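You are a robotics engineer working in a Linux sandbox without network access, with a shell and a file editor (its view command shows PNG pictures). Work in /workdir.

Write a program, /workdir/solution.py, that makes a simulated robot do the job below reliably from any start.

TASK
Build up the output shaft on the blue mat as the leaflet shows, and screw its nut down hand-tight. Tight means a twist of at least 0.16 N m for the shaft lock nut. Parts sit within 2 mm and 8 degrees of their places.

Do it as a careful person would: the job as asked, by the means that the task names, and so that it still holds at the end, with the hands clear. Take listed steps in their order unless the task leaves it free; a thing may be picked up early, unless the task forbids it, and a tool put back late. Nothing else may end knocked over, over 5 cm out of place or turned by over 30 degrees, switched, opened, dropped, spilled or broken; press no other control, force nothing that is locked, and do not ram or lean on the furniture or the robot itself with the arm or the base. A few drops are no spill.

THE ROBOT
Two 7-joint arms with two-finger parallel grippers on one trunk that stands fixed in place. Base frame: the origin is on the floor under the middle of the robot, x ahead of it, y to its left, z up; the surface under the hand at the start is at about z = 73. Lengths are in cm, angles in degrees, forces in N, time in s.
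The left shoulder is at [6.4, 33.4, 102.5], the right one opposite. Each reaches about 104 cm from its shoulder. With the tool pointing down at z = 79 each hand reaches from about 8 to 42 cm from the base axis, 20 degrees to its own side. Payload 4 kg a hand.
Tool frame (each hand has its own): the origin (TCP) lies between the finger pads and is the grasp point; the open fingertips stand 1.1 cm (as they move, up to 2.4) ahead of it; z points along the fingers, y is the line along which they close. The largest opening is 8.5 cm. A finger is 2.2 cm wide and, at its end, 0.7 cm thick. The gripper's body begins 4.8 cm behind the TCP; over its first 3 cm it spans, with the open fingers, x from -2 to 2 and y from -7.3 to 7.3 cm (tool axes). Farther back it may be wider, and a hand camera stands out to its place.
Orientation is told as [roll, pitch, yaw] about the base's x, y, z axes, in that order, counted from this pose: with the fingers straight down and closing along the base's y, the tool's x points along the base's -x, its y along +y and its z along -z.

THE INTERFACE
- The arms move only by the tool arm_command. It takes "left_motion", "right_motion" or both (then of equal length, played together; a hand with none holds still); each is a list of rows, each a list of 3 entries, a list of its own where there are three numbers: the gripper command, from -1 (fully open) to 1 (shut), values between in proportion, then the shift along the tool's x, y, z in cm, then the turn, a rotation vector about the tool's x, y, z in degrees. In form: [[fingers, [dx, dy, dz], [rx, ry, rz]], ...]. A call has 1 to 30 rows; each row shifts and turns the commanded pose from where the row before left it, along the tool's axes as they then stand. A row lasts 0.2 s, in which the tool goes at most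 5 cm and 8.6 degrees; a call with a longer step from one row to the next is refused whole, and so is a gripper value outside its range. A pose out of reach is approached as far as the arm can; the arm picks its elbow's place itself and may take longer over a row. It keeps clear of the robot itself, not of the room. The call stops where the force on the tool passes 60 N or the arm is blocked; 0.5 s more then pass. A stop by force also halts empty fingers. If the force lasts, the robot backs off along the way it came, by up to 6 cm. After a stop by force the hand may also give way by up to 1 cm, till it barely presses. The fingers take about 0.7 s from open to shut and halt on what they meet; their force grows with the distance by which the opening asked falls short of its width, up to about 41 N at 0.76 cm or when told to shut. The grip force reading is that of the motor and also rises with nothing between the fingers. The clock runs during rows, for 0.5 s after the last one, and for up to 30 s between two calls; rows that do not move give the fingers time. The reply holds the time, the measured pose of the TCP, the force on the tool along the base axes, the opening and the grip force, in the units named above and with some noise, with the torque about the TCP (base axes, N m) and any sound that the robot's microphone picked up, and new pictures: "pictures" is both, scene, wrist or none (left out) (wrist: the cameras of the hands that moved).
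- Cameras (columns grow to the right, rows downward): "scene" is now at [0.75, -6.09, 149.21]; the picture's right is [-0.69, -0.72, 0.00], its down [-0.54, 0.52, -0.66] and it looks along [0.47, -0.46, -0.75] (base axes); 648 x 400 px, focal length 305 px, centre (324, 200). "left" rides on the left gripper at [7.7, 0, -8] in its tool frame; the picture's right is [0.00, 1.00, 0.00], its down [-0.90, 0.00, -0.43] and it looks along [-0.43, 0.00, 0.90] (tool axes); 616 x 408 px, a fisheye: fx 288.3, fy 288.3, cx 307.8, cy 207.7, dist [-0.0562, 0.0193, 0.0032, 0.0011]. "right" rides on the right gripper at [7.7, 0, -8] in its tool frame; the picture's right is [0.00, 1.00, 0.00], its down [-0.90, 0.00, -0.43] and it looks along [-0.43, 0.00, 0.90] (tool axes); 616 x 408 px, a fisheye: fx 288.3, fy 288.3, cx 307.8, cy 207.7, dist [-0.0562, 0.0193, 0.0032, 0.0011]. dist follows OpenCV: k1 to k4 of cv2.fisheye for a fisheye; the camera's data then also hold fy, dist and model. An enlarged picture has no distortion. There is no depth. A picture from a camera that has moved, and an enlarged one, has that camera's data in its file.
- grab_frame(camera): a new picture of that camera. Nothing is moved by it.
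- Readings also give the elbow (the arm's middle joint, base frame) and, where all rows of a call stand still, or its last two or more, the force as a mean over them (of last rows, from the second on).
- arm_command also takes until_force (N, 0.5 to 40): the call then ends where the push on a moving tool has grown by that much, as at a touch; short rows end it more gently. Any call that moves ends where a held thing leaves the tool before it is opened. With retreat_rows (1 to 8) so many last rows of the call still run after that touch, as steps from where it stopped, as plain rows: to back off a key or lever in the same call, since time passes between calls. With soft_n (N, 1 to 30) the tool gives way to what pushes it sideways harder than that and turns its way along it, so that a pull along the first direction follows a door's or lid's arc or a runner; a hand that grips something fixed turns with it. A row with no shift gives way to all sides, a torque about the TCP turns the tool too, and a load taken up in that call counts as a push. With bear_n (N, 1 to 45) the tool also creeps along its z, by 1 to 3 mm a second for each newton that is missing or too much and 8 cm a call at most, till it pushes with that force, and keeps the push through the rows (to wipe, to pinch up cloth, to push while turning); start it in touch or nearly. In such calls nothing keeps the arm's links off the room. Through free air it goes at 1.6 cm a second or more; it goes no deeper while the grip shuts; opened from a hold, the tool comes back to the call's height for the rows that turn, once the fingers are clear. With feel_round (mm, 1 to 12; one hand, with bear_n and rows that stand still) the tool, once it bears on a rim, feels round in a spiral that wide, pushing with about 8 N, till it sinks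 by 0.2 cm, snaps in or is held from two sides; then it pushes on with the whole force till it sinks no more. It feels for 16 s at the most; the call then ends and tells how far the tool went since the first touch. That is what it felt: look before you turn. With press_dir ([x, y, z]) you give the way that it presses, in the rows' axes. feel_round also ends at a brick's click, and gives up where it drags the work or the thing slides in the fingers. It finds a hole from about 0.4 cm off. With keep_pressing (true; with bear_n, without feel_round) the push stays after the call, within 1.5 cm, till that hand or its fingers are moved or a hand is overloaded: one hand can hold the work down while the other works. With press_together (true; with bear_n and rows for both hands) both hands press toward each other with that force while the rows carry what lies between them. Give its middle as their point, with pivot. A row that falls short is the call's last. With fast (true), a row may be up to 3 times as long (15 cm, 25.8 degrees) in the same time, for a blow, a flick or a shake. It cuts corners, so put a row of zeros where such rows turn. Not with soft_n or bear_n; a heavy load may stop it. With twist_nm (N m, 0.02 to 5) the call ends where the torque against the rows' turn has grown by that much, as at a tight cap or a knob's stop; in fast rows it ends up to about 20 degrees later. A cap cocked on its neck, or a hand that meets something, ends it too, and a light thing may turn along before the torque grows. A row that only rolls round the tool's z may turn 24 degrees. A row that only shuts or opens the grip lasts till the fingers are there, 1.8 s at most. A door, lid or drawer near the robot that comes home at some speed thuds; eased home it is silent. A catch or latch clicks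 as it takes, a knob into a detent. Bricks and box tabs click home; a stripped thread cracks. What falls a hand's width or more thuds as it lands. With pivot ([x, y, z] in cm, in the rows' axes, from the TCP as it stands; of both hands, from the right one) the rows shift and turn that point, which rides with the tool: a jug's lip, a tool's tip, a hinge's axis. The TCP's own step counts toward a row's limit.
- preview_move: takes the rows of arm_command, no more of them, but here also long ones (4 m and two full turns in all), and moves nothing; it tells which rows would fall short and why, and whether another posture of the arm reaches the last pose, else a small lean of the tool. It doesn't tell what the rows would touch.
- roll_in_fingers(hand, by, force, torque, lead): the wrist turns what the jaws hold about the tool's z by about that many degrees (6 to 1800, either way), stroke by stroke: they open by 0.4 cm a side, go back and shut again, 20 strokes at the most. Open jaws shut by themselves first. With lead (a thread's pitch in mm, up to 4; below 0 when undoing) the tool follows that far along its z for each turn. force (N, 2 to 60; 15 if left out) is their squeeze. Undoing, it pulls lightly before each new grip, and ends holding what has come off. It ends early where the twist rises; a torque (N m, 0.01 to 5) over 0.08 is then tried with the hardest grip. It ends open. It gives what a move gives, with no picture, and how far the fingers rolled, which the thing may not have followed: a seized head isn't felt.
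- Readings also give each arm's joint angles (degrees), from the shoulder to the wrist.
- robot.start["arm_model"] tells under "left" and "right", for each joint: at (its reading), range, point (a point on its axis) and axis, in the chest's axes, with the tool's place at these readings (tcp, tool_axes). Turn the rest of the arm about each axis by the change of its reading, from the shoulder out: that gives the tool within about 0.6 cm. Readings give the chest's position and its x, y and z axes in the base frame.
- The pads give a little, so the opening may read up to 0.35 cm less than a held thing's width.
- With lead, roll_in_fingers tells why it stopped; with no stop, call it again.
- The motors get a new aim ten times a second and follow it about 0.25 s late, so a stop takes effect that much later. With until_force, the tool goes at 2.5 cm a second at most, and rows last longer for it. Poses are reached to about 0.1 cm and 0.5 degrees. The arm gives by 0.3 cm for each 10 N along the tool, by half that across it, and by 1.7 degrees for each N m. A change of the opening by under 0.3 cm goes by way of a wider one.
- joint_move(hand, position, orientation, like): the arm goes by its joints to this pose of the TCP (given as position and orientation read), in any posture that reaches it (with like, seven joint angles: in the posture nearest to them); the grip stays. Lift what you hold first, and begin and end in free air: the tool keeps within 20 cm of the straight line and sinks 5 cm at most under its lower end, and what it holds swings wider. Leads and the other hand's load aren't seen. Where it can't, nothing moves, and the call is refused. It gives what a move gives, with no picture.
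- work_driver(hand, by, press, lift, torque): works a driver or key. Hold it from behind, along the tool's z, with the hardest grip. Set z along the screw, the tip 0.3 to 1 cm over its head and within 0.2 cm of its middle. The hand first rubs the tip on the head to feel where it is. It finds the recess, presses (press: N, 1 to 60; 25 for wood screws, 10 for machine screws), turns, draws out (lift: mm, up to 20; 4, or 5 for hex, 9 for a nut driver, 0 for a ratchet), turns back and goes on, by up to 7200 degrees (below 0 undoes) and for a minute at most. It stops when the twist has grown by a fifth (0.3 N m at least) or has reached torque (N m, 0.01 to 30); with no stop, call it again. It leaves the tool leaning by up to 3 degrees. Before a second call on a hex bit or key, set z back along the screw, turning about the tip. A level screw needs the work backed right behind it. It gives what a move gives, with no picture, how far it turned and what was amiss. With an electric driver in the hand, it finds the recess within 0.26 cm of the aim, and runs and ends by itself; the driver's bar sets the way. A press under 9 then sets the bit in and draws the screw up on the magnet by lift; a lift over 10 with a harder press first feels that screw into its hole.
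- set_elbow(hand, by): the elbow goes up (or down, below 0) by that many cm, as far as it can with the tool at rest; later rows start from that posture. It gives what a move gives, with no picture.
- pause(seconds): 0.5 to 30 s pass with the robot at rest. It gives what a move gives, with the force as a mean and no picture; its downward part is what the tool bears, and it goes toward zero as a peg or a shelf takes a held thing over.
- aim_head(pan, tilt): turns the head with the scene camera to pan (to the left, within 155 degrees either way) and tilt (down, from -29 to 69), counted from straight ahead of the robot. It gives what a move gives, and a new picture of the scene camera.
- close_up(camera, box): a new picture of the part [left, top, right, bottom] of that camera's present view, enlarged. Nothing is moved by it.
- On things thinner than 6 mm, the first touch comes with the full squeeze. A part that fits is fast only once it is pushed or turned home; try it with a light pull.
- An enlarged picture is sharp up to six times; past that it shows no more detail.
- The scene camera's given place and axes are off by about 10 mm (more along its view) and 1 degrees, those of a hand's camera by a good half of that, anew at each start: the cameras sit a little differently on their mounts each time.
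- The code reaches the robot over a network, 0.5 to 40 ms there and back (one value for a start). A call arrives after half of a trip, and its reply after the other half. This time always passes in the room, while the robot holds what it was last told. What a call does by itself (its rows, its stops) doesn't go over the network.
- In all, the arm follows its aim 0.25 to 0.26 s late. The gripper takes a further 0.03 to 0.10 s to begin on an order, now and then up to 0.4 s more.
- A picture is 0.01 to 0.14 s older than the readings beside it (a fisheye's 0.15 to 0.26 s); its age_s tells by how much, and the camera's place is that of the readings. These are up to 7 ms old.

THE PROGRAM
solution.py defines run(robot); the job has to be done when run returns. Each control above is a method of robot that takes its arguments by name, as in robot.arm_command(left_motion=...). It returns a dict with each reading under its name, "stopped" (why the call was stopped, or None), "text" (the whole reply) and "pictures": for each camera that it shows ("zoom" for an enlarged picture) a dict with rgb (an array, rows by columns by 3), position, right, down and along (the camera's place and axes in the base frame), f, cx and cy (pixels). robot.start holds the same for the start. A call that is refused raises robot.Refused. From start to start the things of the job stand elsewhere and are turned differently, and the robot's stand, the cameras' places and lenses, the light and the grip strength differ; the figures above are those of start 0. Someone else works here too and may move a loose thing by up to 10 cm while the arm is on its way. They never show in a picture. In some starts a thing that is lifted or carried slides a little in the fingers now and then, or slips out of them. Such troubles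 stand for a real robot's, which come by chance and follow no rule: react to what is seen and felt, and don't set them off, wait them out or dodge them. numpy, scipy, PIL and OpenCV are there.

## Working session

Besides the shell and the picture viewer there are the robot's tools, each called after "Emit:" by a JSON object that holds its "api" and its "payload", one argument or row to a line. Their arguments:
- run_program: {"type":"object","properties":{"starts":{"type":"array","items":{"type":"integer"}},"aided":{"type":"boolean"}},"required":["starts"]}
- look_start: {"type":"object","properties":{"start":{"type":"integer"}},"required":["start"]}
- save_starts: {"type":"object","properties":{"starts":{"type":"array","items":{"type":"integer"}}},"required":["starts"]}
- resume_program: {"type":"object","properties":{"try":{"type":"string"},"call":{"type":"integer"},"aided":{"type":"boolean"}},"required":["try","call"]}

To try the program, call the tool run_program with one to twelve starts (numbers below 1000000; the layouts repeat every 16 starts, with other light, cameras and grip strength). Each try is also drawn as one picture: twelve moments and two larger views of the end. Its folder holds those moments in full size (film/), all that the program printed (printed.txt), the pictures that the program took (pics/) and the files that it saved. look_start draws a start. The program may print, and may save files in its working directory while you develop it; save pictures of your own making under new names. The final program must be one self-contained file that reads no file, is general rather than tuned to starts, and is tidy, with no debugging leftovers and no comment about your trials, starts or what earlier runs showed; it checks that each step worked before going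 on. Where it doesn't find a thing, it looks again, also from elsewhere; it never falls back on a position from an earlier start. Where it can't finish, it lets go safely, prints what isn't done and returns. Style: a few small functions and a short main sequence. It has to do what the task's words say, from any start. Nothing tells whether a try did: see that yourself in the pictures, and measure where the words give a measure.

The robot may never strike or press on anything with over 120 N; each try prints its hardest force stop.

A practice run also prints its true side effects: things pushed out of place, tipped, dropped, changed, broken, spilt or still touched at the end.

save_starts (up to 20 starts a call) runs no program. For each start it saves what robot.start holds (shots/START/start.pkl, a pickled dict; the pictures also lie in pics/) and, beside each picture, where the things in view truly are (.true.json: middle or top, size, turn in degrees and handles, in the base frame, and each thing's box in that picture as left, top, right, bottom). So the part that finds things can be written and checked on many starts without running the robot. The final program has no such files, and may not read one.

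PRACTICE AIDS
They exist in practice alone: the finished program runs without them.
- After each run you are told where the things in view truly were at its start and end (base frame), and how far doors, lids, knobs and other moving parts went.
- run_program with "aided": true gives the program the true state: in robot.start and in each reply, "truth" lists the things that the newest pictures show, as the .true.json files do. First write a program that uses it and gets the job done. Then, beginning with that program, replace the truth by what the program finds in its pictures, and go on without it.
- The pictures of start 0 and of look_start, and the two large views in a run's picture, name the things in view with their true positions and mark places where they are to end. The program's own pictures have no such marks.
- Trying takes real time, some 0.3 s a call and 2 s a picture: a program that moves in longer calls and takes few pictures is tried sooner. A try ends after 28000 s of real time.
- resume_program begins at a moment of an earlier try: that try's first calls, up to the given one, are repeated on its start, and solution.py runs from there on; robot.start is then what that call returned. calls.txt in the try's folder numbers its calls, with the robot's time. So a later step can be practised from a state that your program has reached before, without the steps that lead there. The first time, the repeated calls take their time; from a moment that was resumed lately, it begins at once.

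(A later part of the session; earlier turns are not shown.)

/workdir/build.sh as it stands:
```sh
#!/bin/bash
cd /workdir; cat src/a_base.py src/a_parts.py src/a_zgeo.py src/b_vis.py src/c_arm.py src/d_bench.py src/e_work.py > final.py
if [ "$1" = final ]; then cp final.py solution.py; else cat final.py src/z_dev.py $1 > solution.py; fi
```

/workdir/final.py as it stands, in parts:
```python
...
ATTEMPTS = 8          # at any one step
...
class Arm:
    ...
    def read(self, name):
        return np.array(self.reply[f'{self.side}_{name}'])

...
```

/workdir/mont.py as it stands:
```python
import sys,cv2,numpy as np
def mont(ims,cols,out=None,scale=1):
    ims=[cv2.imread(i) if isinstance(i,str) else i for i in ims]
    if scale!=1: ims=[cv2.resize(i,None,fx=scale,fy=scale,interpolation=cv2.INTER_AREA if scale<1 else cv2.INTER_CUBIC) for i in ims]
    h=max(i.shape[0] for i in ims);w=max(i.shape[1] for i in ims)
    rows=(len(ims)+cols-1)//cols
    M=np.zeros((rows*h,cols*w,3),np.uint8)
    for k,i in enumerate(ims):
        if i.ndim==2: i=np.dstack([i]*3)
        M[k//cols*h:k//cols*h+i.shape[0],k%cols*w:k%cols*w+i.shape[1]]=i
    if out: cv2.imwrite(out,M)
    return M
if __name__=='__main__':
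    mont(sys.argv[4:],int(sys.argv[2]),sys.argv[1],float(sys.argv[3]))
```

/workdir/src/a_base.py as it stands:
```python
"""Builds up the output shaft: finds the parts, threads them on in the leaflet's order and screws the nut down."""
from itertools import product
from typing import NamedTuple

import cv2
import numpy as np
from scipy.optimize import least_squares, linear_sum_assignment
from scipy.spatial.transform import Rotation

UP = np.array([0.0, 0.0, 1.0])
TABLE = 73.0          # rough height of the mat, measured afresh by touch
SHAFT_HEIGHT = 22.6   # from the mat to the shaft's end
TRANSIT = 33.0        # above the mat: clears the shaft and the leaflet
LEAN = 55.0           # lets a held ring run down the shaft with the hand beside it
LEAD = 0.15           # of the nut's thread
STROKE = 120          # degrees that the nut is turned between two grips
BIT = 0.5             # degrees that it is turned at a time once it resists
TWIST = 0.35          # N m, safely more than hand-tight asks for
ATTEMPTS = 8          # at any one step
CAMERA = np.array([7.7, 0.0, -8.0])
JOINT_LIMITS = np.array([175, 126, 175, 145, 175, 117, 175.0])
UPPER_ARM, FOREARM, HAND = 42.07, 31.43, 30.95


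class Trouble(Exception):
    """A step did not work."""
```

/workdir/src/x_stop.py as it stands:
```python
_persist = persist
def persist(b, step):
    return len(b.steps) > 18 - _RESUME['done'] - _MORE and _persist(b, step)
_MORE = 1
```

View /tmp/ends2.png

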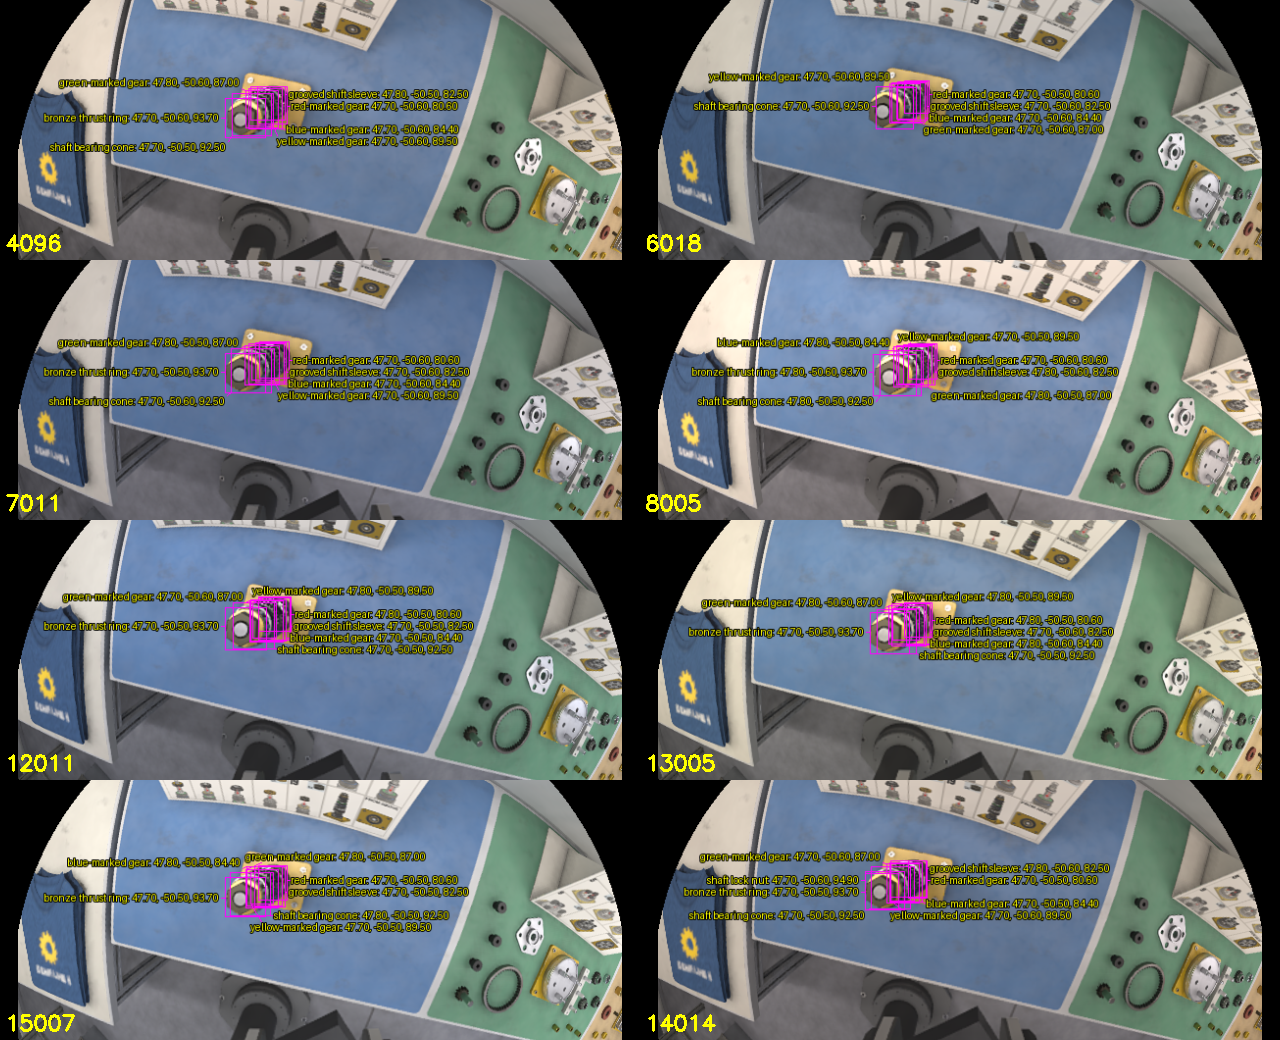

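Emit:
{"api": "run_program", "payload": {
  "starts": [20004,30006,40009,50012]
}}

```text
start 20004: the program ran to its end; ended at 1158 s after 685 calls; force stops 0; side effects: none; picture: runs/040_start20004/film.png
truly, at the start (base frame, cm): shaft bearing cone middle [61.8, -33.9, 73.8], turned -165.0 degrees; bronze thrust ring middle [26.9, -70.5, 73.4], turned -136.0 degrees; needle cage middle [59.2, -24.2, 74.1], turned 38.0 degrees; red-marked gear middle [54.5, -40.5, 74.1], turned 140.0 degrees; brass synchro ring middle [25.7, -57.9, 73.4], turned 8.0 degrees; dark synchro hub middle [53.1, -28.2, 73.8], turned 148.0 degrees; grooved shift sleeve middle [38.2, -57.6, 73.8], turned 115.0 degrees; needle cage middle [36.6, -73.4, 74.1], turned -153.0 degrees; brass synchro ring middle [78.2, -42.7, 73.4], turned -177.0 degrees; blue-marked gear middle [32.3, -48.8, 74.1], turned 16.0 degrees; wide black distance ring middle [70.5, -38.8, 73.4], turned 56.0 degrees; green-marked gear middle [31.9, -64.4, 73.7], turned -29.0 degrees; bright distance collar middle [40.5, -85.1, 73.5], turned 137.0 degrees; yellow-marked gear middle [47.2, -33.4, 73.7], turned -38.0 degrees; white-marked gear middle [67.2, -26.1, 73.7], turned 20.0 degrees; shaft bearing cone middle [44.5, -63.8, 73.8], turned 97.0 degrees
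truly, at the end (base frame, cm): shaft bearing cone middle [47.8, -50.6, 92.5], turned 160.0 degrees; bronze thrust ring middle [47.7, -50.5, 93.7], turned -71.0 degrees; needle cage middle [47.8, -50.5, 80.6], turned 3.0 degrees; red-marked gear middle [47.8, -50.5, 80.6], turned 130.0 degrees; brass synchro ring middle [47.8, -50.5, 83.7], turned 2.0 degrees; dark synchro hub middle [47.8, -50.5, 82.5], turned 105.0 degrees; grooved shift sleeve middle [47.8, -50.5, 82.5], turned 125.0 degrees; needle cage middle [47.8, -50.5, 84.4], turned -127.0 degrees; brass synchro ring middle [47.7, -50.5, 81.3], turned 123.0 degrees; blue-marked gear middle [47.8, -50.5, 84.4], turned 19.0 degrees; wide black distance ring middle [47.7, -50.5, 85.9], turned 15.0 degrees; green-marked gear middle [47.8, -50.5, 87.0], turned -14.0 degrees; bright distance collar middle [47.7, -50.6, 88.3], turned -154.0 degrees; yellow-marked gear middle [47.8, -50.6, 89.5], turned -74.0 degrees; white-marked gear middle [47.7, -50.5, 90.9], turned -15.0 degrees; shaft bearing cone middle [47.8, -50.5, 77.8], turned 118.0 degrees
the blue-marked gear seems to stop short of its seat
The nut is down and holds against 0.42 N m.
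The shaft is built up.

start 30006: the program ran to its end; ended at 1068 s after 630 calls; force stops 0; side effects: none; picture: runs/040_start30006/film.png
truly, at the start (base frame, cm): shaft bearing cone middle [67.7, 19.2, 73.8], turned -141.0 degrees; bronze thrust ring middle [70.7, -33.3, 73.4], turned -78.0 degrees; needle cage middle [54.9, 28.5, 74.1], turned 60.0 degrees; red-marked gear middle [68.4, 10.6, 74.1], turned -164.0 degrees; brass synchro ring middle [61.8, -25.8, 73.4], turned 45.0 degrees; dark synchro hub middle [58.5, 21.6, 73.8], turned -142.0 degrees; grooved shift sleeve middle [66.5, -13.3, 73.8], turned 151.0 degrees; needle cage middle [78.1, -25.6, 74.1], turned -101.0 degrees; brass synchro ring middle [73.6, 26.9, 73.4], turned -102.0 degrees; blue-marked gear middle [56.2, -11.9, 74.1], turned 28.0 degrees; wide black distance ring middle [74.9, 20.3, 73.4], turned 94.0 degrees; green-marked gear middle [69.9, -24.7, 73.7], turned 16.0 degrees; bright distance collar middle [79.2, -35.0, 73.5], turned 164.0 degrees; yellow-marked gear middle [59.2, 9.0, 73.7], turned 32.0 degrees; white-marked gear middle [66.3, 27.6, 73.7], turned 52.0 degrees; shaft bearing cone middle [76.4, -16.2, 73.8], turned 148.0 degrees
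truly, at the end (base frame, cm): shaft bearing cone middle [69.5, -2.0, 92.5], turned 179.0 degrees; bronze thrust ring middle [69.5, -2.0, 93.7], turned -54.0 degrees; red-marked gear middle [69.5, -1.9, 80.6], turned -180.0 degrees; brass synchro ring middle [69.5, -1.9, 81.3], turned 60.0 degrees; dark synchro hub middle [69.5, -2.0, 82.5], turned -150.0 degrees; grooved shift sleeve middle [69.5, -2.0, 82.5], turned 155.0 degrees; needle cage middle [69.5, -2.0, 84.4], turned -76.0 degrees; brass synchro ring middle [69.5, -2.0, 83.7], turned -126.0 degrees; blue-marked gear middle [69.5, -2.0, 84.4], turned 47.0 degrees; wide black distance ring middle [69.5, -2.0, 85.9], turned 68.0 degrees; green-marked gear middle [69.5, -2.0, 87.0], turned 30.0 degrees; bright distance collar middle [69.5, -2.0, 88.3], turned -167.0 degrees; yellow-marked gear middle [69.5, -2.0, 89.5], turned -30.0 degrees; white-marked gear middle [69.5, -2.0, 90.9], turned 30.0 degrees; shaft bearing cone middle [69.5, -2.0, 77.8], turned 168.0 degrees; shaft lock nut middle [69.5, -2.0, 94.9], turned 85.0 degrees
the right arm fell short of its aim (stopped in row 18 (right hand): the held thing left the tool; the commanded pose is now the measured one)
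The nut is down and holds against 0.38 N m.
The shaft is built up.

start 40009: the program ran to its end; ended at 1021 s after 602 calls; force stops 0; side effects: none; picture: runs/040_start40009/film.png
truly, at the start (base frame, cm): shaft bearing cone middle [58.6, 10.5, 73.8], turned -128.0 degrees; bronze thrust ring middle [65.0, -35.4, 73.4], turned -86.0 degrees; needle cage middle [69.0, 28.5, 74.1], turned 104.0 degrees; red-marked gear middle [67.0, 11.1, 74.1], turned -179.0 degrees; brass synchro ring middle [57.6, -25.7, 73.4], turned 40.0 degrees; dark synchro hub middle [54.8, 19.5, 73.8], turned -156.0 degrees; grooved shift sleeve middle [67.2, -14.9, 73.8], turned 172.0 degrees; needle cage middle [76.0, -26.2, 74.1], turned -127.0 degrees; brass synchro ring middle [83.5, 26.6, 73.4], turned -101.0 degrees; blue-marked gear middle [57.0, -12.3, 74.1], turned 43.0 degrees; wide black distance ring middle [72.7, 23.0, 73.4], turned 97.0 degrees; green-marked gear middle [69.2, -25.1, 73.7], turned 10.0 degrees; bright distance collar middle [71.2, -32.1, 73.5], turned 159.0 degrees; yellow-marked gear middle [54.5, 1.6, 73.7], turned 4.0 degrees; white-marked gear middle [65.3, 22.2, 73.7], turned 93.0 degrees; shaft bearing cone middle [74.7, -14.5, 73.8], turned 167.0 degrees
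truly, at the end (base frame, cm): shaft bearing cone middle [69.5, -2.0, 77.8], turned -147.0 degrees; bronze thrust ring middle [69.5, -2.0, 93.7], turned -50.0 degrees; needle cage middle [69.5, -2.0, 84.4], turned 64.0 degrees; red-marked gear middle [69.5, -2.0, 80.6], turned 161.0 degrees; brass synchro ring middle [69.5, -2.0, 81.3], turned 65.0 degrees; dark synchro hub middle [69.5, -2.0, 82.5], turned -150.0 degrees; grooved shift sleeve middle [69.5, -2.0, 82.5], turned -167.0 degrees; brass synchro ring middle [69.5, -2.0, 83.7], turned -141.0 degrees; blue-marked gear middle [69.5, -2.0, 84.4], turned 63.0 degrees; wide black distance ring middle [69.5, -2.0, 85.9], turned 72.0 degrees; green-marked gear middle [69.5, -2.0, 87.0], turned 31.0 degrees; bright distance collar middle [69.5, -2.0, 88.3], turned -171.0 degrees; yellow-marked gear middle [69.5, -2.0, 89.5], turned -30.0 degrees; white-marked gear middle [69.5, -2.0, 90.9], turned 89.0 degrees; shaft bearing cone middle [69.5, -2.0, 92.5], turned -178.0 degrees; shaft lock nut middle [69.5, -2.0, 94.9], turned 85.0 degrees
The nut is down and holds against 0.61 N m.
The shaft is built up.

start 50012: the program ran to its end; ended at 1171 s after 853 calls; force stops 0; side effects: os cage b on the floor; picture: runs/040_start50012/film.png
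truly, at the start (base frame, cm): shaft bearing cone middle [63.7, -35.9, 73.8], turned -179.0 degrees; bronze thrust ring middle [23.5, -75.3, 73.4], turned -158.0 degrees; needle cage middle [62.6, -19.5, 74.1], turned 36.0 degrees; red-marked gear middle [54.2, -40.5, 74.1], turned 150.0 degrees; brass synchro ring middle [22.2, -57.7, 73.4], turned -23.0 degrees; dark synchro hub middle [56.8, -26.8, 73.8], turned -161.0 degrees; grooved shift sleeve middle [36.4, -60.7, 73.8], turned 125.0 degrees; needle cage middle [44.5, -67.5, 74.1], turned -167.0 degrees; brass synchro ring middle [80.0, -41.6, 73.4], turned -155.0 degrees; blue-marked gear middle [32.3, -50.2, 74.1], turned -15.0 degrees; wide black distance ring middle [72.0, -46.6, 73.4], turned 53.0 degrees; green-marked gear middle [29.4, -65.2, 73.7], turned -29.0 degrees; bright distance collar middle [37.9, -73.1, 73.5], turned 164.0 degrees; yellow-marked gear middle [47.5, -30.4, 73.7], turned -38.0 degrees; white-marked gear middle [65.9, -25.2, 73.7], turned 38.0 degrees; shaft bearing cone middle [50.1, -61.4, 73.8], turned 78.0 degrees
truly, at the end (base frame, cm): shaft bearing cone middle [47.7, -50.6, 77.8], turned 145.0 degrees; bronze thrust ring middle [23.5, -75.3, 73.4], turned -158.0 degrees; needle cage middle [47.8, -50.5, 80.6], turned 40.0 degrees; red-marked gear middle [47.7, -50.5, 80.6], turned 18.0 degrees; brass synchro ring middle [47.7, -50.5, 81.3], turned -4.0 degrees; dark synchro hub middle [47.8, -50.6, 82.5], turned 165.0 degrees; grooved shift sleeve middle [36.4, -60.7, 73.8], turned 125.0 degrees; needle cage middle [142.2, 28.9, 1.4], turned -157.0 degrees; brass synchro ring middle [80.0, -41.6, 73.4], turned -155.0 degrees; blue-marked gear middle [32.3,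 -50.2, 74.1], turned -15.0 degrees; wide black distance ring middle [72.0, -46.6, 73.4], turned 53.0 degrees; green-marked gear middle [29.4, -65.2, 73.7], turned -29.0 degrees; bright distance collar middle [37.9, -73.1, 73.5], turned 164.0 degrees; yellow-marked gear middle [47.5, -30.4, 73.7], turned -38.0 degrees; white-marked gear middle [65.9, -25.2, 73.7], turned 38.0 degrees; shaft bearing cone middle [50.1, -61.4, 73.8], turned 78.0 degrees
the right arm fell short of its aim (stopped in row 10 (right hand): the held thing left the tool; the commanded pose is now the measured one)
the right arm fell short of its aim (stopped in row 12 (right hand): the held thing left the tool; the commanded pose is now the measured one)
the red-marked gear seems to stop short of its seat
the shift sleeve cannot be reached
the shift sleeve cannot be reached
the shift sleeve cannot be reached
the shift sleeve cannot be reached
the shift sleeve cannot be reached
the shift sleeve cannot be reached
the shift sleeve cannot be reached
the shift sleeve cannot be reached
Not done: shift sleeve, needle cage, brass synchro ring, blue-marked gear, black distance ring, green-marked gear, bright distance collar, yellow-marked gear, white-marked gear, bearing cone, bronze thrust ring, lock nut
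```

```bash
cd /workdir; python3 - <<'E'
import glob,os,cv2
from mont import mont
L=[l.split() for l in open('runs/040_start50012/calls.txt') if l[:1].isdigit()]
g=[(c[0],c[1]) for c in L if c[3]=='grab_frame'];print(g)
fs=sorted([f for f in glob.glob('runs/040_start50012/pics/*.png') if 'zoom' not in f and not os.path.basename(f).startswith('000')],key=lambda f:int(os.path.basename(f).split('_')[0]))
print([os.path.basename(f) for f in fs])
ims=[]
for k in (1,2,3,4,5,6,7,8,9):
    im=cv2.imread(fs[k])[20:300,70:540].copy();cv2.putText(im,'call %s %ss'%g[k],(5,270),0,0.6,(0,255,255),2);ims.append(im)
mont(ims,3,'/tmp/m.png',0.95)
E
```

```text
[('4', '15.2'), ('35', '62.8'), ('115', '179.2'), ('150', '224.7'), ('171', '243.8'), ('185', '259.2'), ('200', '276.3'), ('322', '503.1'), ('342', '520.2'), ('355', '535.2'), ('369', '553.1'), ('453', '697.8'), ('469', '715.0'), ('480', '729.2'), ('492', '745.6'), ('509', '767.7'), ('525', '784.0'), ('536', '799.6'), ('548', '815.5'), ('567', '835.4'), ('583', '851.2'), ('594', '865.1'), ('606', '881.5'), ('625', '903.2'), ('641', '918.2'), ('652', '931.8'), ('664', '948.0'), ('680', '967.9'), ('697', '985.3'), ('708', '999.9'), ('720', '1016.0'), ('737', '1036.5'), ('754', '1053.2'), ('765', '1066.8'), ('777', '1083.7'), ('795', '1104.6'), ('812', '1119.8'), ('824', '1133.6'), ('836', '1150.3')]
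['006_right.png', '043_right.png', '138_right.png', '177_right.png', '199_right.png', '214_right.png', '231_right.png', '363_right.png', '384_right.png', '397_right.png', '412_right.png', '500_right.png', '516_right.png', '528_right.png', '540_right.png', '558_right.png', '574_right.png', '585_right.png', '598_right.png', '617_right.png', '633_right.png', '645_right.png', '657_right.png', '677_right.png', '693_right.png', '704_right.png', '716_right.png', '733_right.png', '750_right.png', '761_right.png', '774_right.png', '791_right.png', '808_right.png', '820_right.png', '832_right.png', '850_right.png', '868_right.png', '880_right.png', '892_right.png']
```

View /tmp/m.png

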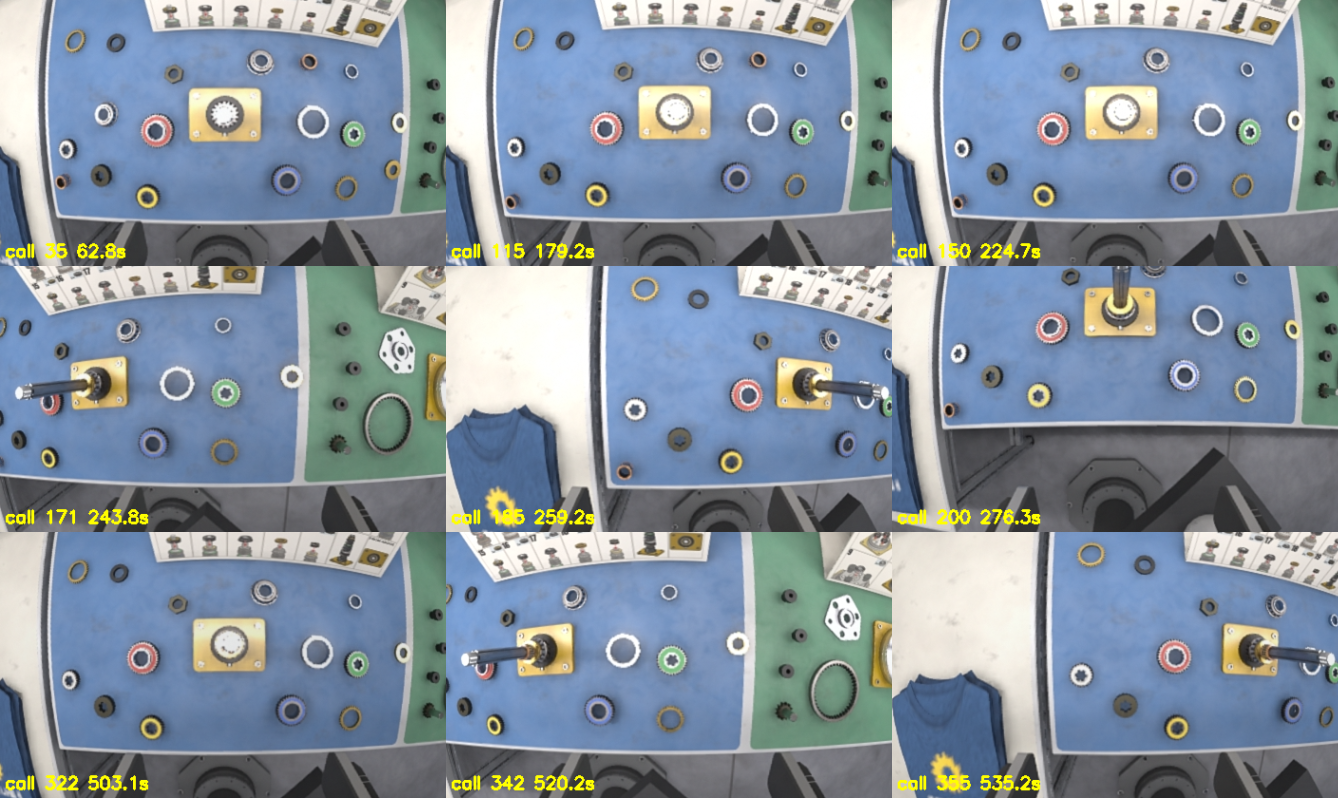

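```bash
cd /workdir && cat > src/zz_six.py <<'E'
STEPS = STEPS[6:]; ATTEMPTS = 1
_persist = persist
def persist(b, step):
    return len(b.steps) > 11 and _persist(b, step)
E
./build.sh src/zz_six.py
```

```text
(no output)
```

Emit:
{"api": "resume_program", "payload": {
  "try": "040_start50012",
  "call": 452
}}

```text
start 50012: the program ran to its end; ended at 696 s after 0 calls; force stops 0; side effects: os cage b on the floor; picture: runs/041_start50012/film.png
truly, at the start (base frame, cm): shaft bearing cone middle [63.7, -35.9, 73.8], turned -179.0 degrees; bronze thrust ring middle [23.5, -75.3, 73.4], turned -158.0 degrees; needle cage middle [62.6, -19.5, 74.1], turned 36.0 degrees; red-marked gear middle [54.2, -40.5, 74.1], turned 150.0 degrees; brass synchro ring middle [22.2, -57.7, 73.4], turned -23.0 degrees; dark synchro hub middle [56.8, -26.8, 73.8], turned -161.0 degrees; grooved shift sleeve middle [36.4, -60.7, 73.8], turned 125.0 degrees; needle cage middle [44.5, -67.5, 74.1], turned -167.0 degrees; brass synchro ring middle [80.0, -41.6, 73.4], turned -155.0 degrees; blue-marked gear middle [32.3, -50.2, 74.1], turned -15.0 degrees; wide black distance ring middle [72.0, -46.6, 73.4], turned 53.0 degrees; green-marked gear middle [29.4, -65.2, 73.7], turned -29.0 degrees; bright distance collar middle [37.9, -73.1, 73.5], turned 164.0 degrees; yellow-marked gear middle [47.5, -30.4, 73.7], turned -38.0 degrees; white-marked gear middle [65.9, -25.2, 73.7], turned 38.0 degrees; shaft bearing cone middle [50.1, -61.4, 73.8], turned 78.0 degrees
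truly, at the end (base frame, cm): shaft bearing cone middle [47.7, -50.6, 77.8], turned 145.0 degrees; bronze thrust ring middle [23.5, -75.3, 73.4], turned -158.0 degrees; needle cage middle [47.7, -50.5, 80.6], turned 40.0 degrees; red-marked gear middle [47.7, -50.5, 80.6], turned 18.0 degrees; brass synchro ring middle [47.7, -50.5, 81.3], turned -4.0 degrees; dark synchro hub middle [47.8, -50.5, 82.5], turned 166.0 degrees; grooved shift sleeve middle [36.4, -60.7, 73.8], turned 125.0 degrees; needle cage middle [142.2, 28.9, 1.4], turned -157.0 degrees; brass synchro ring middle [80.0, -41.6, 73.4], turned -155.0 degrees; blue-marked gear middle [32.3, -50.2, 74.1], turned -15.0 degrees; wide black distance ring middle [72.0, -46.6, 73.4], turned 53.0 degrees; green-marked gear middle [29.4, -65.2, 73.7], turned -29.0 degrees; bright distance collar middle [37.9, -73.1, 73.5], turned 164.0 degrees; yellow-marked gear middle [47.5, -30.4, 73.7], turned -38.0 degrees; white-marked gear middle [65.9, -25.2, 73.7], turned 38.0 degrees; shaft bearing cone middle [50.1, -61.4, 73.8], turned 78.0 degrees
Traceback (most recent call last):
  File "solution.py", line 1257, in run
    try: _run(_Spy(robot))
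         ~~~~^^^^^^^^^^^^^
  File "solution.py", line 1182, in run
    going = persist(bench, find_bench)
  File "solution.py", line 1263, in persist
    return len(b.steps) > 11 and _persist(b, step)
                                 ~~~~~~~~^^^^^^^^^
  File "solution.py", line 1168, in persist
    step(bench)
    ~~~~^^^^^^^
  File "solution.py", line 1251, in find_bench
    if not _RESUME: return _find(b)
                           ~~~~~^^^
  File "solution.py", line 1218, in g
    r = f(*a, **k); fn(r, *a, **k); return r
  File "solution.py", line 619, in find_bench
    found = find_plate(View(bench.robot.start['pictures']['scene']))
                            ~~~~~~~~~~~~~~~~~~~~~~~~~~~~~^^^^^^^^^
KeyError: 'scene'
```

```bash
cd /workdir && cp final_v1.py solution.py; grep -v '^   #\|^$\|  END\|  FIT\|^STATE' runs/041_start50012/printed.txt | cut -c1-110
```

```text
Traceback (most recent call last):
  File "solution.py", line 1257, in run
    try: _run(_Spy(robot))
         ~~~~^^^^^^^^^^^^^
  File "solution.py", line 1182, in run
    going = persist(bench, find_bench)
  File "solution.py", line 1263, in persist
    return len(b.steps) > 11 and _persist(b, step)
                                 ~~~~~~~~^^^^^^^^^
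  File "solution.py", line 1168, in persist
    step(bench)
    ~~~~^^^^^^^
  File "solution.py", line 1251, in find_bench
    if not _RESUME: return _find(b)
                           ~~~~~^^^
  File "solution.py", line 1218, in g
    r = f(*a, **k); fn(r, *a, **k); return r
  File "solution.py", line 619, in find_bench
    found = find_plate(View(bench.robot.start['pictures']['scene']))
                            ~~~~~~~~~~~~~~~~~~~~~~~~~~~~~^^^^^^^^^
KeyError: 'scene'
```

```bash
cd /workdir && python3 - <<'E'
l=[l for l in open('runs/037_start28/printed.txt') if l.startswith('STATE') and "'done': 0," in l][0]
d=eval(l.split(' ',2)[2]);d['done']=6
open('src/zz_six.py','w').write('_RESUME = %r\nATTEMPTS = 1\n'%d+open('src/x_stop.py').read())
E
./build.sh src/zz_six.py
```

```text
(no output)
```

Emit:
{"api": "resume_program", "payload": {
  "try": "040_start50012",
  "call": 452
}}

```text
start 50012: the program ran to its end; ended at 808 s after 91 calls; force stops 0; side effects: os cage b on the floor; picture: runs/042_start50012/film.png
truly, at the start (base frame, cm): shaft bearing cone middle [63.7, -35.9, 73.8], turned -179.0 degrees; bronze thrust ring middle [23.5, -75.3, 73.4], turned -158.0 degrees; needle cage middle [62.6, -19.5, 74.1], turned 36.0 degrees; red-marked gear middle [54.2, -40.5, 74.1], turned 150.0 degrees; brass synchro ring middle [22.2, -57.7, 73.4], turned -23.0 degrees; dark synchro hub middle [56.8, -26.8, 73.8], turned -161.0 degrees; grooved shift sleeve middle [36.4, -60.7, 73.8], turned 125.0 degrees; needle cage middle [44.5, -67.5, 74.1], turned -167.0 degrees; brass synchro ring middle [80.0, -41.6, 73.4], turned -155.0 degrees; blue-marked gear middle [32.3, -50.2, 74.1], turned -15.0 degrees; wide black distance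 ring middle [72.0, -46.6, 73.4], turned 53.0 degrees; green-marked gear middle [29.4, -65.2, 73.7], turned -29.0 degrees; bright distance collar middle [37.9, -73.1, 73.5], turned 164.0 degrees; yellow-marked gear middle [47.5, -30.4, 73.7], turned -38.0 degrees; white-marked gear middle [65.9, -25.2, 73.7], turned 38.0 degrees; shaft bearing cone middle [50.1, -61.4, 73.8], turned 78.0 degrees
truly, at the end (base frame, cm): shaft bearing cone middle [47.7, -50.6, 77.8], turned 145.0 degrees; bronze thrust ring middle [23.5, -75.3, 73.4], turned -158.0 degrees; red-marked gear middle [47.7, -50.5, 80.6], turned 18.0 degrees; brass synchro ring middle [47.7, -50.5, 81.3], turned -4.0 degrees; dark synchro hub middle [47.8, -50.5, 82.5], turned 166.0 degrees; grooved shift sleeve middle [36.4, -60.7, 73.8], turned 125.0 degrees; brass synchro ring middle [80.0, -41.6, 73.4], turned -155.0 degrees; blue-marked gear middle [32.3, -50.2, 74.1], turned -15.0 degrees; wide black distance ring middle [72.0, -46.6, 73.4], turned 53.0 degrees; green-marked gear middle [29.4, -65.2, 73.7], turned -29.0 degrees; bright distance collar middle [37.9, -73.1, 73.5], turned 164.0 degrees; yellow-marked gear middle [47.5, -30.4, 73.7], turned -38.0 degrees; white-marked gear middle [65.9, -25.2, 73.7], turned 38.0 degrees; shaft bearing cone middle [50.1, -61.4, 73.8], turned 78.0 degrees; bronze thrust ring middle [47.8, -50.5, 79.1], turned -56.0 degrees; shaft lock nut middle [59.0, -49.5, 73.6], turned -55.0 degrees

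     shift sleeve [ 36.15 -60.62  72.99] 3.37 
     fallen part [ 73.21 -48.72  72.99] -1.51 
     fallen part [ 77.26 -46.17  72.99] -1.79 
     fallen part [ 69.91 -50.52  72.99] -1.55 
     fallen part [ 59.11 -59.07  72.99] -1.65 
     fallen part [ 61.66 -56.67  72.99] -1.71 
     fallen part [ 53.71 -64.47  72.99] -1.69 
     fallen part [ 64.06 -54.42  72.99] -1.70 
     fallen part [ 55.96 -62.37  72.99] -1.66 
     fallen part [ 51.31 -67.02  72.99] -1.07 
     fallen part [ 66.46 -52.32  72.99] -0.93
the shift sleeve cannot be reached
   #91 808.1 jointr  p [39.99, -54.99, 115.06] F [1.0, -0.1, 0.4] T [0.0, 0.04, 0.01] gap 8.48 q [-30, 13, 3, 73, 0, 95, 3]  
Not done: shift sleeve, needle cage, brass synchro ring, blue-marked gear, black distance ring, green-marked gear, bright distance collar, yellow-marked gear, white-marked gear, bearing cone, bronze thrust ring, lock nut
```

```bash
cd /workdir && cp final_v1.py solution.py; grep -v '^   #\|^$\|  END\|  FIT\|^STATE' runs/042_start50012/printed.txt | cut -c1-110
```

```text
  FELT 95.59353437334333
SURVEY 11 of 12 
     white-marked gear [ 65.67 -25.18  72.99] 3.15 
     blue-marked gear [ 32.13 -50.19  72.99] 5.32 
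     black distance ring [ 71.78 -46.57  72.99] 2.60 
     lock nut [ 58.78 -49.47  72.99] 1.84 
     fallen part [ 80.86 -56.67  72.99] -1.61 
     fallen part [ 84.16 -54.42  72.99] -1.69 
     green-marked gear [ 29.17 -65.16  72.99] 4.09 
     bronze thrust ring [ 23.29 -75.28  72.99] 3.22 
     bright distance collar [ 37.7  -73.09  72.99] 3.05 
     brass synchro ring [ 79.81 -41.52  72.99] 2.58 
     yellow-marked gear [ 47.3  -30.41  72.99] 4.58 
     bearing cone [ 49.91 -61.33  72.99] 3.12 
     fallen part [ 34.21 -59.82  72.99] -0.65 
     shift sleeve [ 36.15 -60.62  72.99] 3.37 
     fallen part [ 73.21 -48.72  72.99] -1.51 
     fallen part [ 77.26 -46.17  72.99] -1.79 
     fallen part [ 69.91 -50.52  72.99] -1.55 
     fallen part [ 59.11 -59.07  72.99] -1.65 
     fallen part [ 61.66 -56.67  72.99] -1.71 
     fallen part [ 53.71 -64.47  72.99] -1.69 
     fallen part [ 64.06 -54.42  72.99] -1.70 
     fallen part [ 55.96 -62.37  72.99] -1.66 
     fallen part [ 51.31 -67.02  72.99] -1.07 
     fallen part [ 66.46 -52.32  72.99] -0.93
the shift sleeve cannot be reached
Not done: shift sleeve, needle cage, brass synchro ring, blue-marked gear, black distance ring, green-marked g
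```

```bash
cd /workdir && md5sum solution.py final_v1.py && wc -l solution.py src/*.py && cat build.sh && cat src/d_bench.py
```

```text
f5518cd01300b7c70d454b4681d1c8f4  solution.py
f5518cd01300b7c70d454b4681d1c8f4  final_v1.py
  1189 solution.py
    28 src/a_base.py
    46 src/a_parts.py
    45 src/a_zgeo.py
   256 src/b_vis.py
   141 src/c_arm.py
   229 src/d_bench.py
   444 src/e_work.py
    17 src/x_flip.py
     4 src/x_stop.py
     4 src/x_tr.py
    70 src/z_dev.py
    16 src/zz_jam.py
    59 src/zz_lift.py
     6 src/zz_res.py
     4 src/zz_short.py
     6 src/zz_six.py
  2564 total
#!/bin/bash
cd /workdir; cat src/a_base.py src/a_parts.py src/a_zgeo.py src/b_vis.py src/c_arm.py src/d_bench.py src/e_work.py > final.py
if [ "$1" = final ]; then cp final.py solution.py; else cat final.py src/z_dev.py $1 > solution.py; fi
# ---------------------------------------------------------------- the work place

def gap_over(aside, above):
    """Distance from a solid that reaches down to the table, given how far beside and above it a point is."""
    return np.where(above > 0, np.hypot(np.maximum(aside, 0), above), aside)


class Bench:
    """The two arms and what is known of the place where they work."""

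    def __init__(self, robot):
        self.robot = robot
        self.arms = [Arm(robot, 'right'), Arm(robot, 'left')]
        self.steps = list(STEPS)   # those still to do
        self.base = None           # the shaft's axis at the level of the mat
        self.heading = None        # square to the base plate, away from the robot
        self.leaflet = None
        self.sides = None          # how far the mat reaches to the right and left of the shaft
        self.front = None          # and toward the robot
        self.spots = []            # the loose things on the mat
        self.surveyed = False      # whether those are still to be trusted
        self.load = None           # the part that a hand has taken
        self.at_shaft = False      # whether the next part may be on the shaft
        self.tried = []            # the headings in which that part has been approached
        self.misfits = []          # the places where it seemed to be from afar, but not from close by

    @property
    def tip(self):
        return self.base + SHAFT_HEIGHT * UP

    def raised(self, p):
        return at_height(p, max(p[2], self.base[2] + TRANSIT))

    def call(self, arm):
        """Makes way for this arm."""
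        for other in self.arms:
            if other is not arm:
                other.park()

    def place(self, ahead, left):
        return self.base + ahead * toward(self.heading) + left * toward(self.heading + 90)

    def distances(self, points, target=None, shaft=True):
        """How far each point is from the nearest thing other than the target."""
        offsets, height = points - self.base, points[:, 2] - self.base[2]
        ahead, left = offsets @ toward(self.heading), offsets @ toward(self.heading + 90)
        foot, half, facing = self.leaflet
        gaps = [gap_over(np.maximum(abs(ahead) - 4.6, abs(left) - 6), height - 1.3),
                gap_over(np.minimum(left - self.sides[0], self.sides[1] - left) + 3, height - 4),
                np.max([height / 2 - 0.866 * (points - foot) @ toward(facing), height - 27,
                        abs((points - foot) @ toward(facing + 90)) - half], 0) - 0.7]
        if shaft:
            gaps.append(gap_over(np.hypot(ahead, left) - 3.5, height - SHAFT_HEIGHT - 1))
        for spot in self.spots:
            if spot is not target:
                aside = np.linalg.norm((points - spot.foot)[:, :2], axis=1) - spot.kind.width / 2
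                gaps.append(gap_over(aside, height - spot.kind.height))
        return np.min(gaps, 0)

    def clearance(self, p, R, gap, target=None, shaft=True):
        """The least distance of the hand from other things on its way down to this pose."""
        centres, radii = hand_spheres(p, R, gap)
        return (self.distances(centres, target, shaft) - radii).min()

    def fixtures(self):
        """The corners of the plate, the shaft with its parts and the leaflet."""
        foot, half, facing = self.leaflet
        stack = self.steps[0][1] + 2
        return [[self.place(a, b) + z * UP for a in (-4.9, 4.9) for b in (-6.3, 6.3) for z in (0, 1.3)],
                cylinder(self.base, 3.2, stack), cylinder(self.base, 1.3, SHAFT_HEIGHT + 0.3),
                [foot + a * toward(facing + 90) + b * (0.5 * toward(facing) + 0.866 * UP)
                 for a in (-half - 0.4, half + 0.4) for b in (-0.4, 31)]]

    def name_spots(self):
        """Shares out the parts that are still wanted among the spots. Returns the kinds that are found."""
        wanted = [kind for kind, _ in self.steps]
        if not self.spots:
            return []
        scores = np.array([[spot.scores[kind] * spot.could_be(kind) for kind in wanted] for spot in self.spots])
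        names = {i: wanted[j] for i, j in zip(*linear_sum_assignment(scores, maximize=True)) if scores[i, j] > 0}
        for i, spot in enumerate(self.spots):
            spot.kind = names.get(i, STRAY)
        return list(names.values())


def viewpoints(bench, shifts):
    """(arm, p, R) for looking down on the mat from these shifts ahead and to the left, where an arm reaches them."""
    for ahead, left in shifts:
        eye = bench.place(ahead, left) + 46 * UP
        poses = [(eye - R @ CAMERA, R) for R in (tool_axes(bench.heading, 12), tool_axes(bench.heading, 25))]
        yield from [(arm, *pose) for pose in poses for arm in bench.arms if arm.posture([pose])[1] > 5][:1]


def look_down(bench, arm, p, R):
    bench.call(arm)
    arm.travel(p, R)
    arm.grip(8.5)
    return MatPlan(arm.view(), bench.base + 0.5 * UP)


def find_bench(bench):
    """Finds the shaft with the head's camera, then measures the place from above."""
    found = find_plate(View(bench.robot.start['pictures']['scene']))
    for pan, tilt in ((0, 45), (-45, 50), (45, 50), (-20, 35), (20, 35), (-90, 50), (90, 50)):
        if found is None:
            bench.call(None)
            found = find_plate(View(bench.robot.aim_head(pan=pan, tilt=tilt)['pictures']['scene']))
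    if found is None:
        raise Trouble('the shaft is nowhere to be seen')
    bench.base, bench.heading = at_height(found[0], TABLE), found[1]
    for viewpoint in viewpoints(bench, ((0, 0), (-3, 0), (0, 3), (0, -3), (3, 0))):
        try:
            plan = look_down(bench, *viewpoint)
            middle, bench.heading = plan.plate()
            bench.leaflet = plan.leaflet(bench.heading)
        except Trouble as trouble:
            print(f'{trouble}: looking from elsewhere')
            continue
        bench.base = at_height(middle, TABLE)
        mat = plan.points[plan.area > 0] - bench.base
        across = mat @ toward(bench.heading + 90)
        bench.sides, bench.front = (across.min(), across.max()), (mat @ toward(bench.heading)).min()
        return
    raise Trouble('the work place cannot be measured')


def spots_in(bench, arm, plan):
    """Takes a closer look at each loose thing in the plan."""
    views, spots = [], []
    for corners in bench.fixtures():
        plan.strike_out(corners)
    while (middle := plan.biggest()) is not None and len(spots) < 40:
        view = next((v for v in views if v.shows(middle, 4.2)), None)
        if view is None:
            view = arm.close_view(middle, 5)
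            views.append(view)
        spot = Spot(view, at_height(middle, bench.base[2]), 2)
        plan.strike_out(cylinder(middle, 1.2, 0))
        plan.strike_out(cylinder(spot.foot, spot.kind.width / 2 + 0.4, spot.kind.height))
        spots.append(spot)
    return spots


def survey(bench):
    """Finds the loose parts afresh, from further viewpoints as long as some are missing."""
    bench.spots, bench.surveyed = [], False
    for arm, p, R in viewpoints(bench, ((0, 0), (0, -24), (0, 24), (-12, 0))):
        calibrate(bench, arm)
        for spot in spots_in(bench, arm, look_down(bench, arm, p, R)):
            if sum(np.linalg.norm(spot.foot - misfit) < 1.5 for misfit in bench.misfits) > 1:
                spot.scores = dict.fromkeys(KINDS, 0)
            twins = [other for other in bench.spots if np.linalg.norm(other.foot - spot.foot) < 2]
            if all(max(spot.scores.values()) > max(twin.scores.values()) for twin in twins):
                bench.spots = [other for other in bench.spots if other not in twins] + [spot]
        if len(bench.name_spots()) == len(bench.steps):
            bench.spots = [spot for spot in bench.spots if spot.kind is not STRAY]
            break
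    bench.surveyed = True


def shaft_headings(bench, arm, kind, seat, headings):
    """(ease, heading, posture) for those headings in which the arm can bring the part down the shaft."""
    options = []
    for heading in headings:
        turns = range(0, STROKE + 1, 30) if kind is NUT else [0]
        poses = [grip_pose(kind, bench.base + seat * UP, heading - turn) for turn in turns]
        posture, room = arm.posture([(bench.raised(poses[0][0]), poses[0][1])] + poses)
        if room > 4 and all(bench.clearance(*pose, kind.width + 1.5, shaft=False) > 0.5 for pose in poses):
            options.append((min(room, 22), heading, posture))
    return options


def feel_shaft(arm, tip):
    """The height of the shaft's end, by a light touch with the shut fingers."""
    arm.grip(0)
    arm.line(tip + 1.5 * UP - arm.R @ finger_corner(0))
    touched = arm.line(arm.p - 4 * UP, step=0.15, until_force=3)
    p, R = arm.measured()
    arm.line(arm.p + 3 * UP)
    if not touched:
        raise Trouble('the end of the shaft is not where it seemed')
    return (p + R @ finger_corner(0))[2]


def shaft_views(tip, heading):
    R = tool_axes(heading, LEAN)
    return [(tip + up * UP + side * R[:, 1] - R @ finger_corner(3), R) for up, side in ((10, 6), (10, -6), (2, 0))]


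def sight_shaft(bench, arm, doubt):
    """Looks at the shaft's end from two sides. Returns the (picture, pixel) sightings and where they put it."""
    rooms = {h: arm.posture(shaft_views(bench.tip, h))[1] for h in bench.heading + np.arange(-120, 121, 10)}
    easy = [heading for heading, room in rooms.items() if room >= min(15, max(rooms.values()))]
    tip, sightings = bench.tip, []
    arm.grip(8.5)
    for heading in (easy[0], easy[-1]):
        poses = shaft_views(tip, heading)
        arm.line(bench.raised(arm.p))
        arm.travel(*poses[0], arm.posture(poses)[0])
        for pose in poses:
            arm.line(*pose)
            arm.wait()
            view = arm.close_view(tip, 3.5)
            place, _, gain = Patch(view, tip).place(SHAFT_END, tip, 3, doubt=0.024)
            if convincing(SHAFT_END, gain / 2):
                sightings.append((view.data, view.pixels(place)))
                arm.mount, tip, _ = fit_mount(sightings, bench.tip, doubt)
    if len(sightings) < 4:
        raise Trouble('the end of the shaft is hard to see')
    return sightings, tip


def calibrate(bench, arm):
    """Corrects the hand's camera by its views of the shaft's end. The first arm also fixes the place of that end."""
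    if arm.calibrated:
        return
    bench.call(arm)
    if any(other.calibrated for other in bench.arms):
        sightings, tip, doubt = sight_shaft(bench, arm, 0.02)[0], bench.tip, 0.02
    else:
        sightings, tip = sight_shaft(bench, arm, [2, 2, 0.5])
        tip[2], doubt = feel_shaft(arm, tip), [2, 2, 0.01]
    arm.line(bench.raised(arm.p))
    arm.mount, tip, misses = fit_mount(sightings, tip, doubt)
    if np.median(misses) > 0.08:
        raise Trouble('the views of the shaft disagree')
    bench.base, arm.calibrated = tip - SHAFT_HEIGHT * UP, True
```

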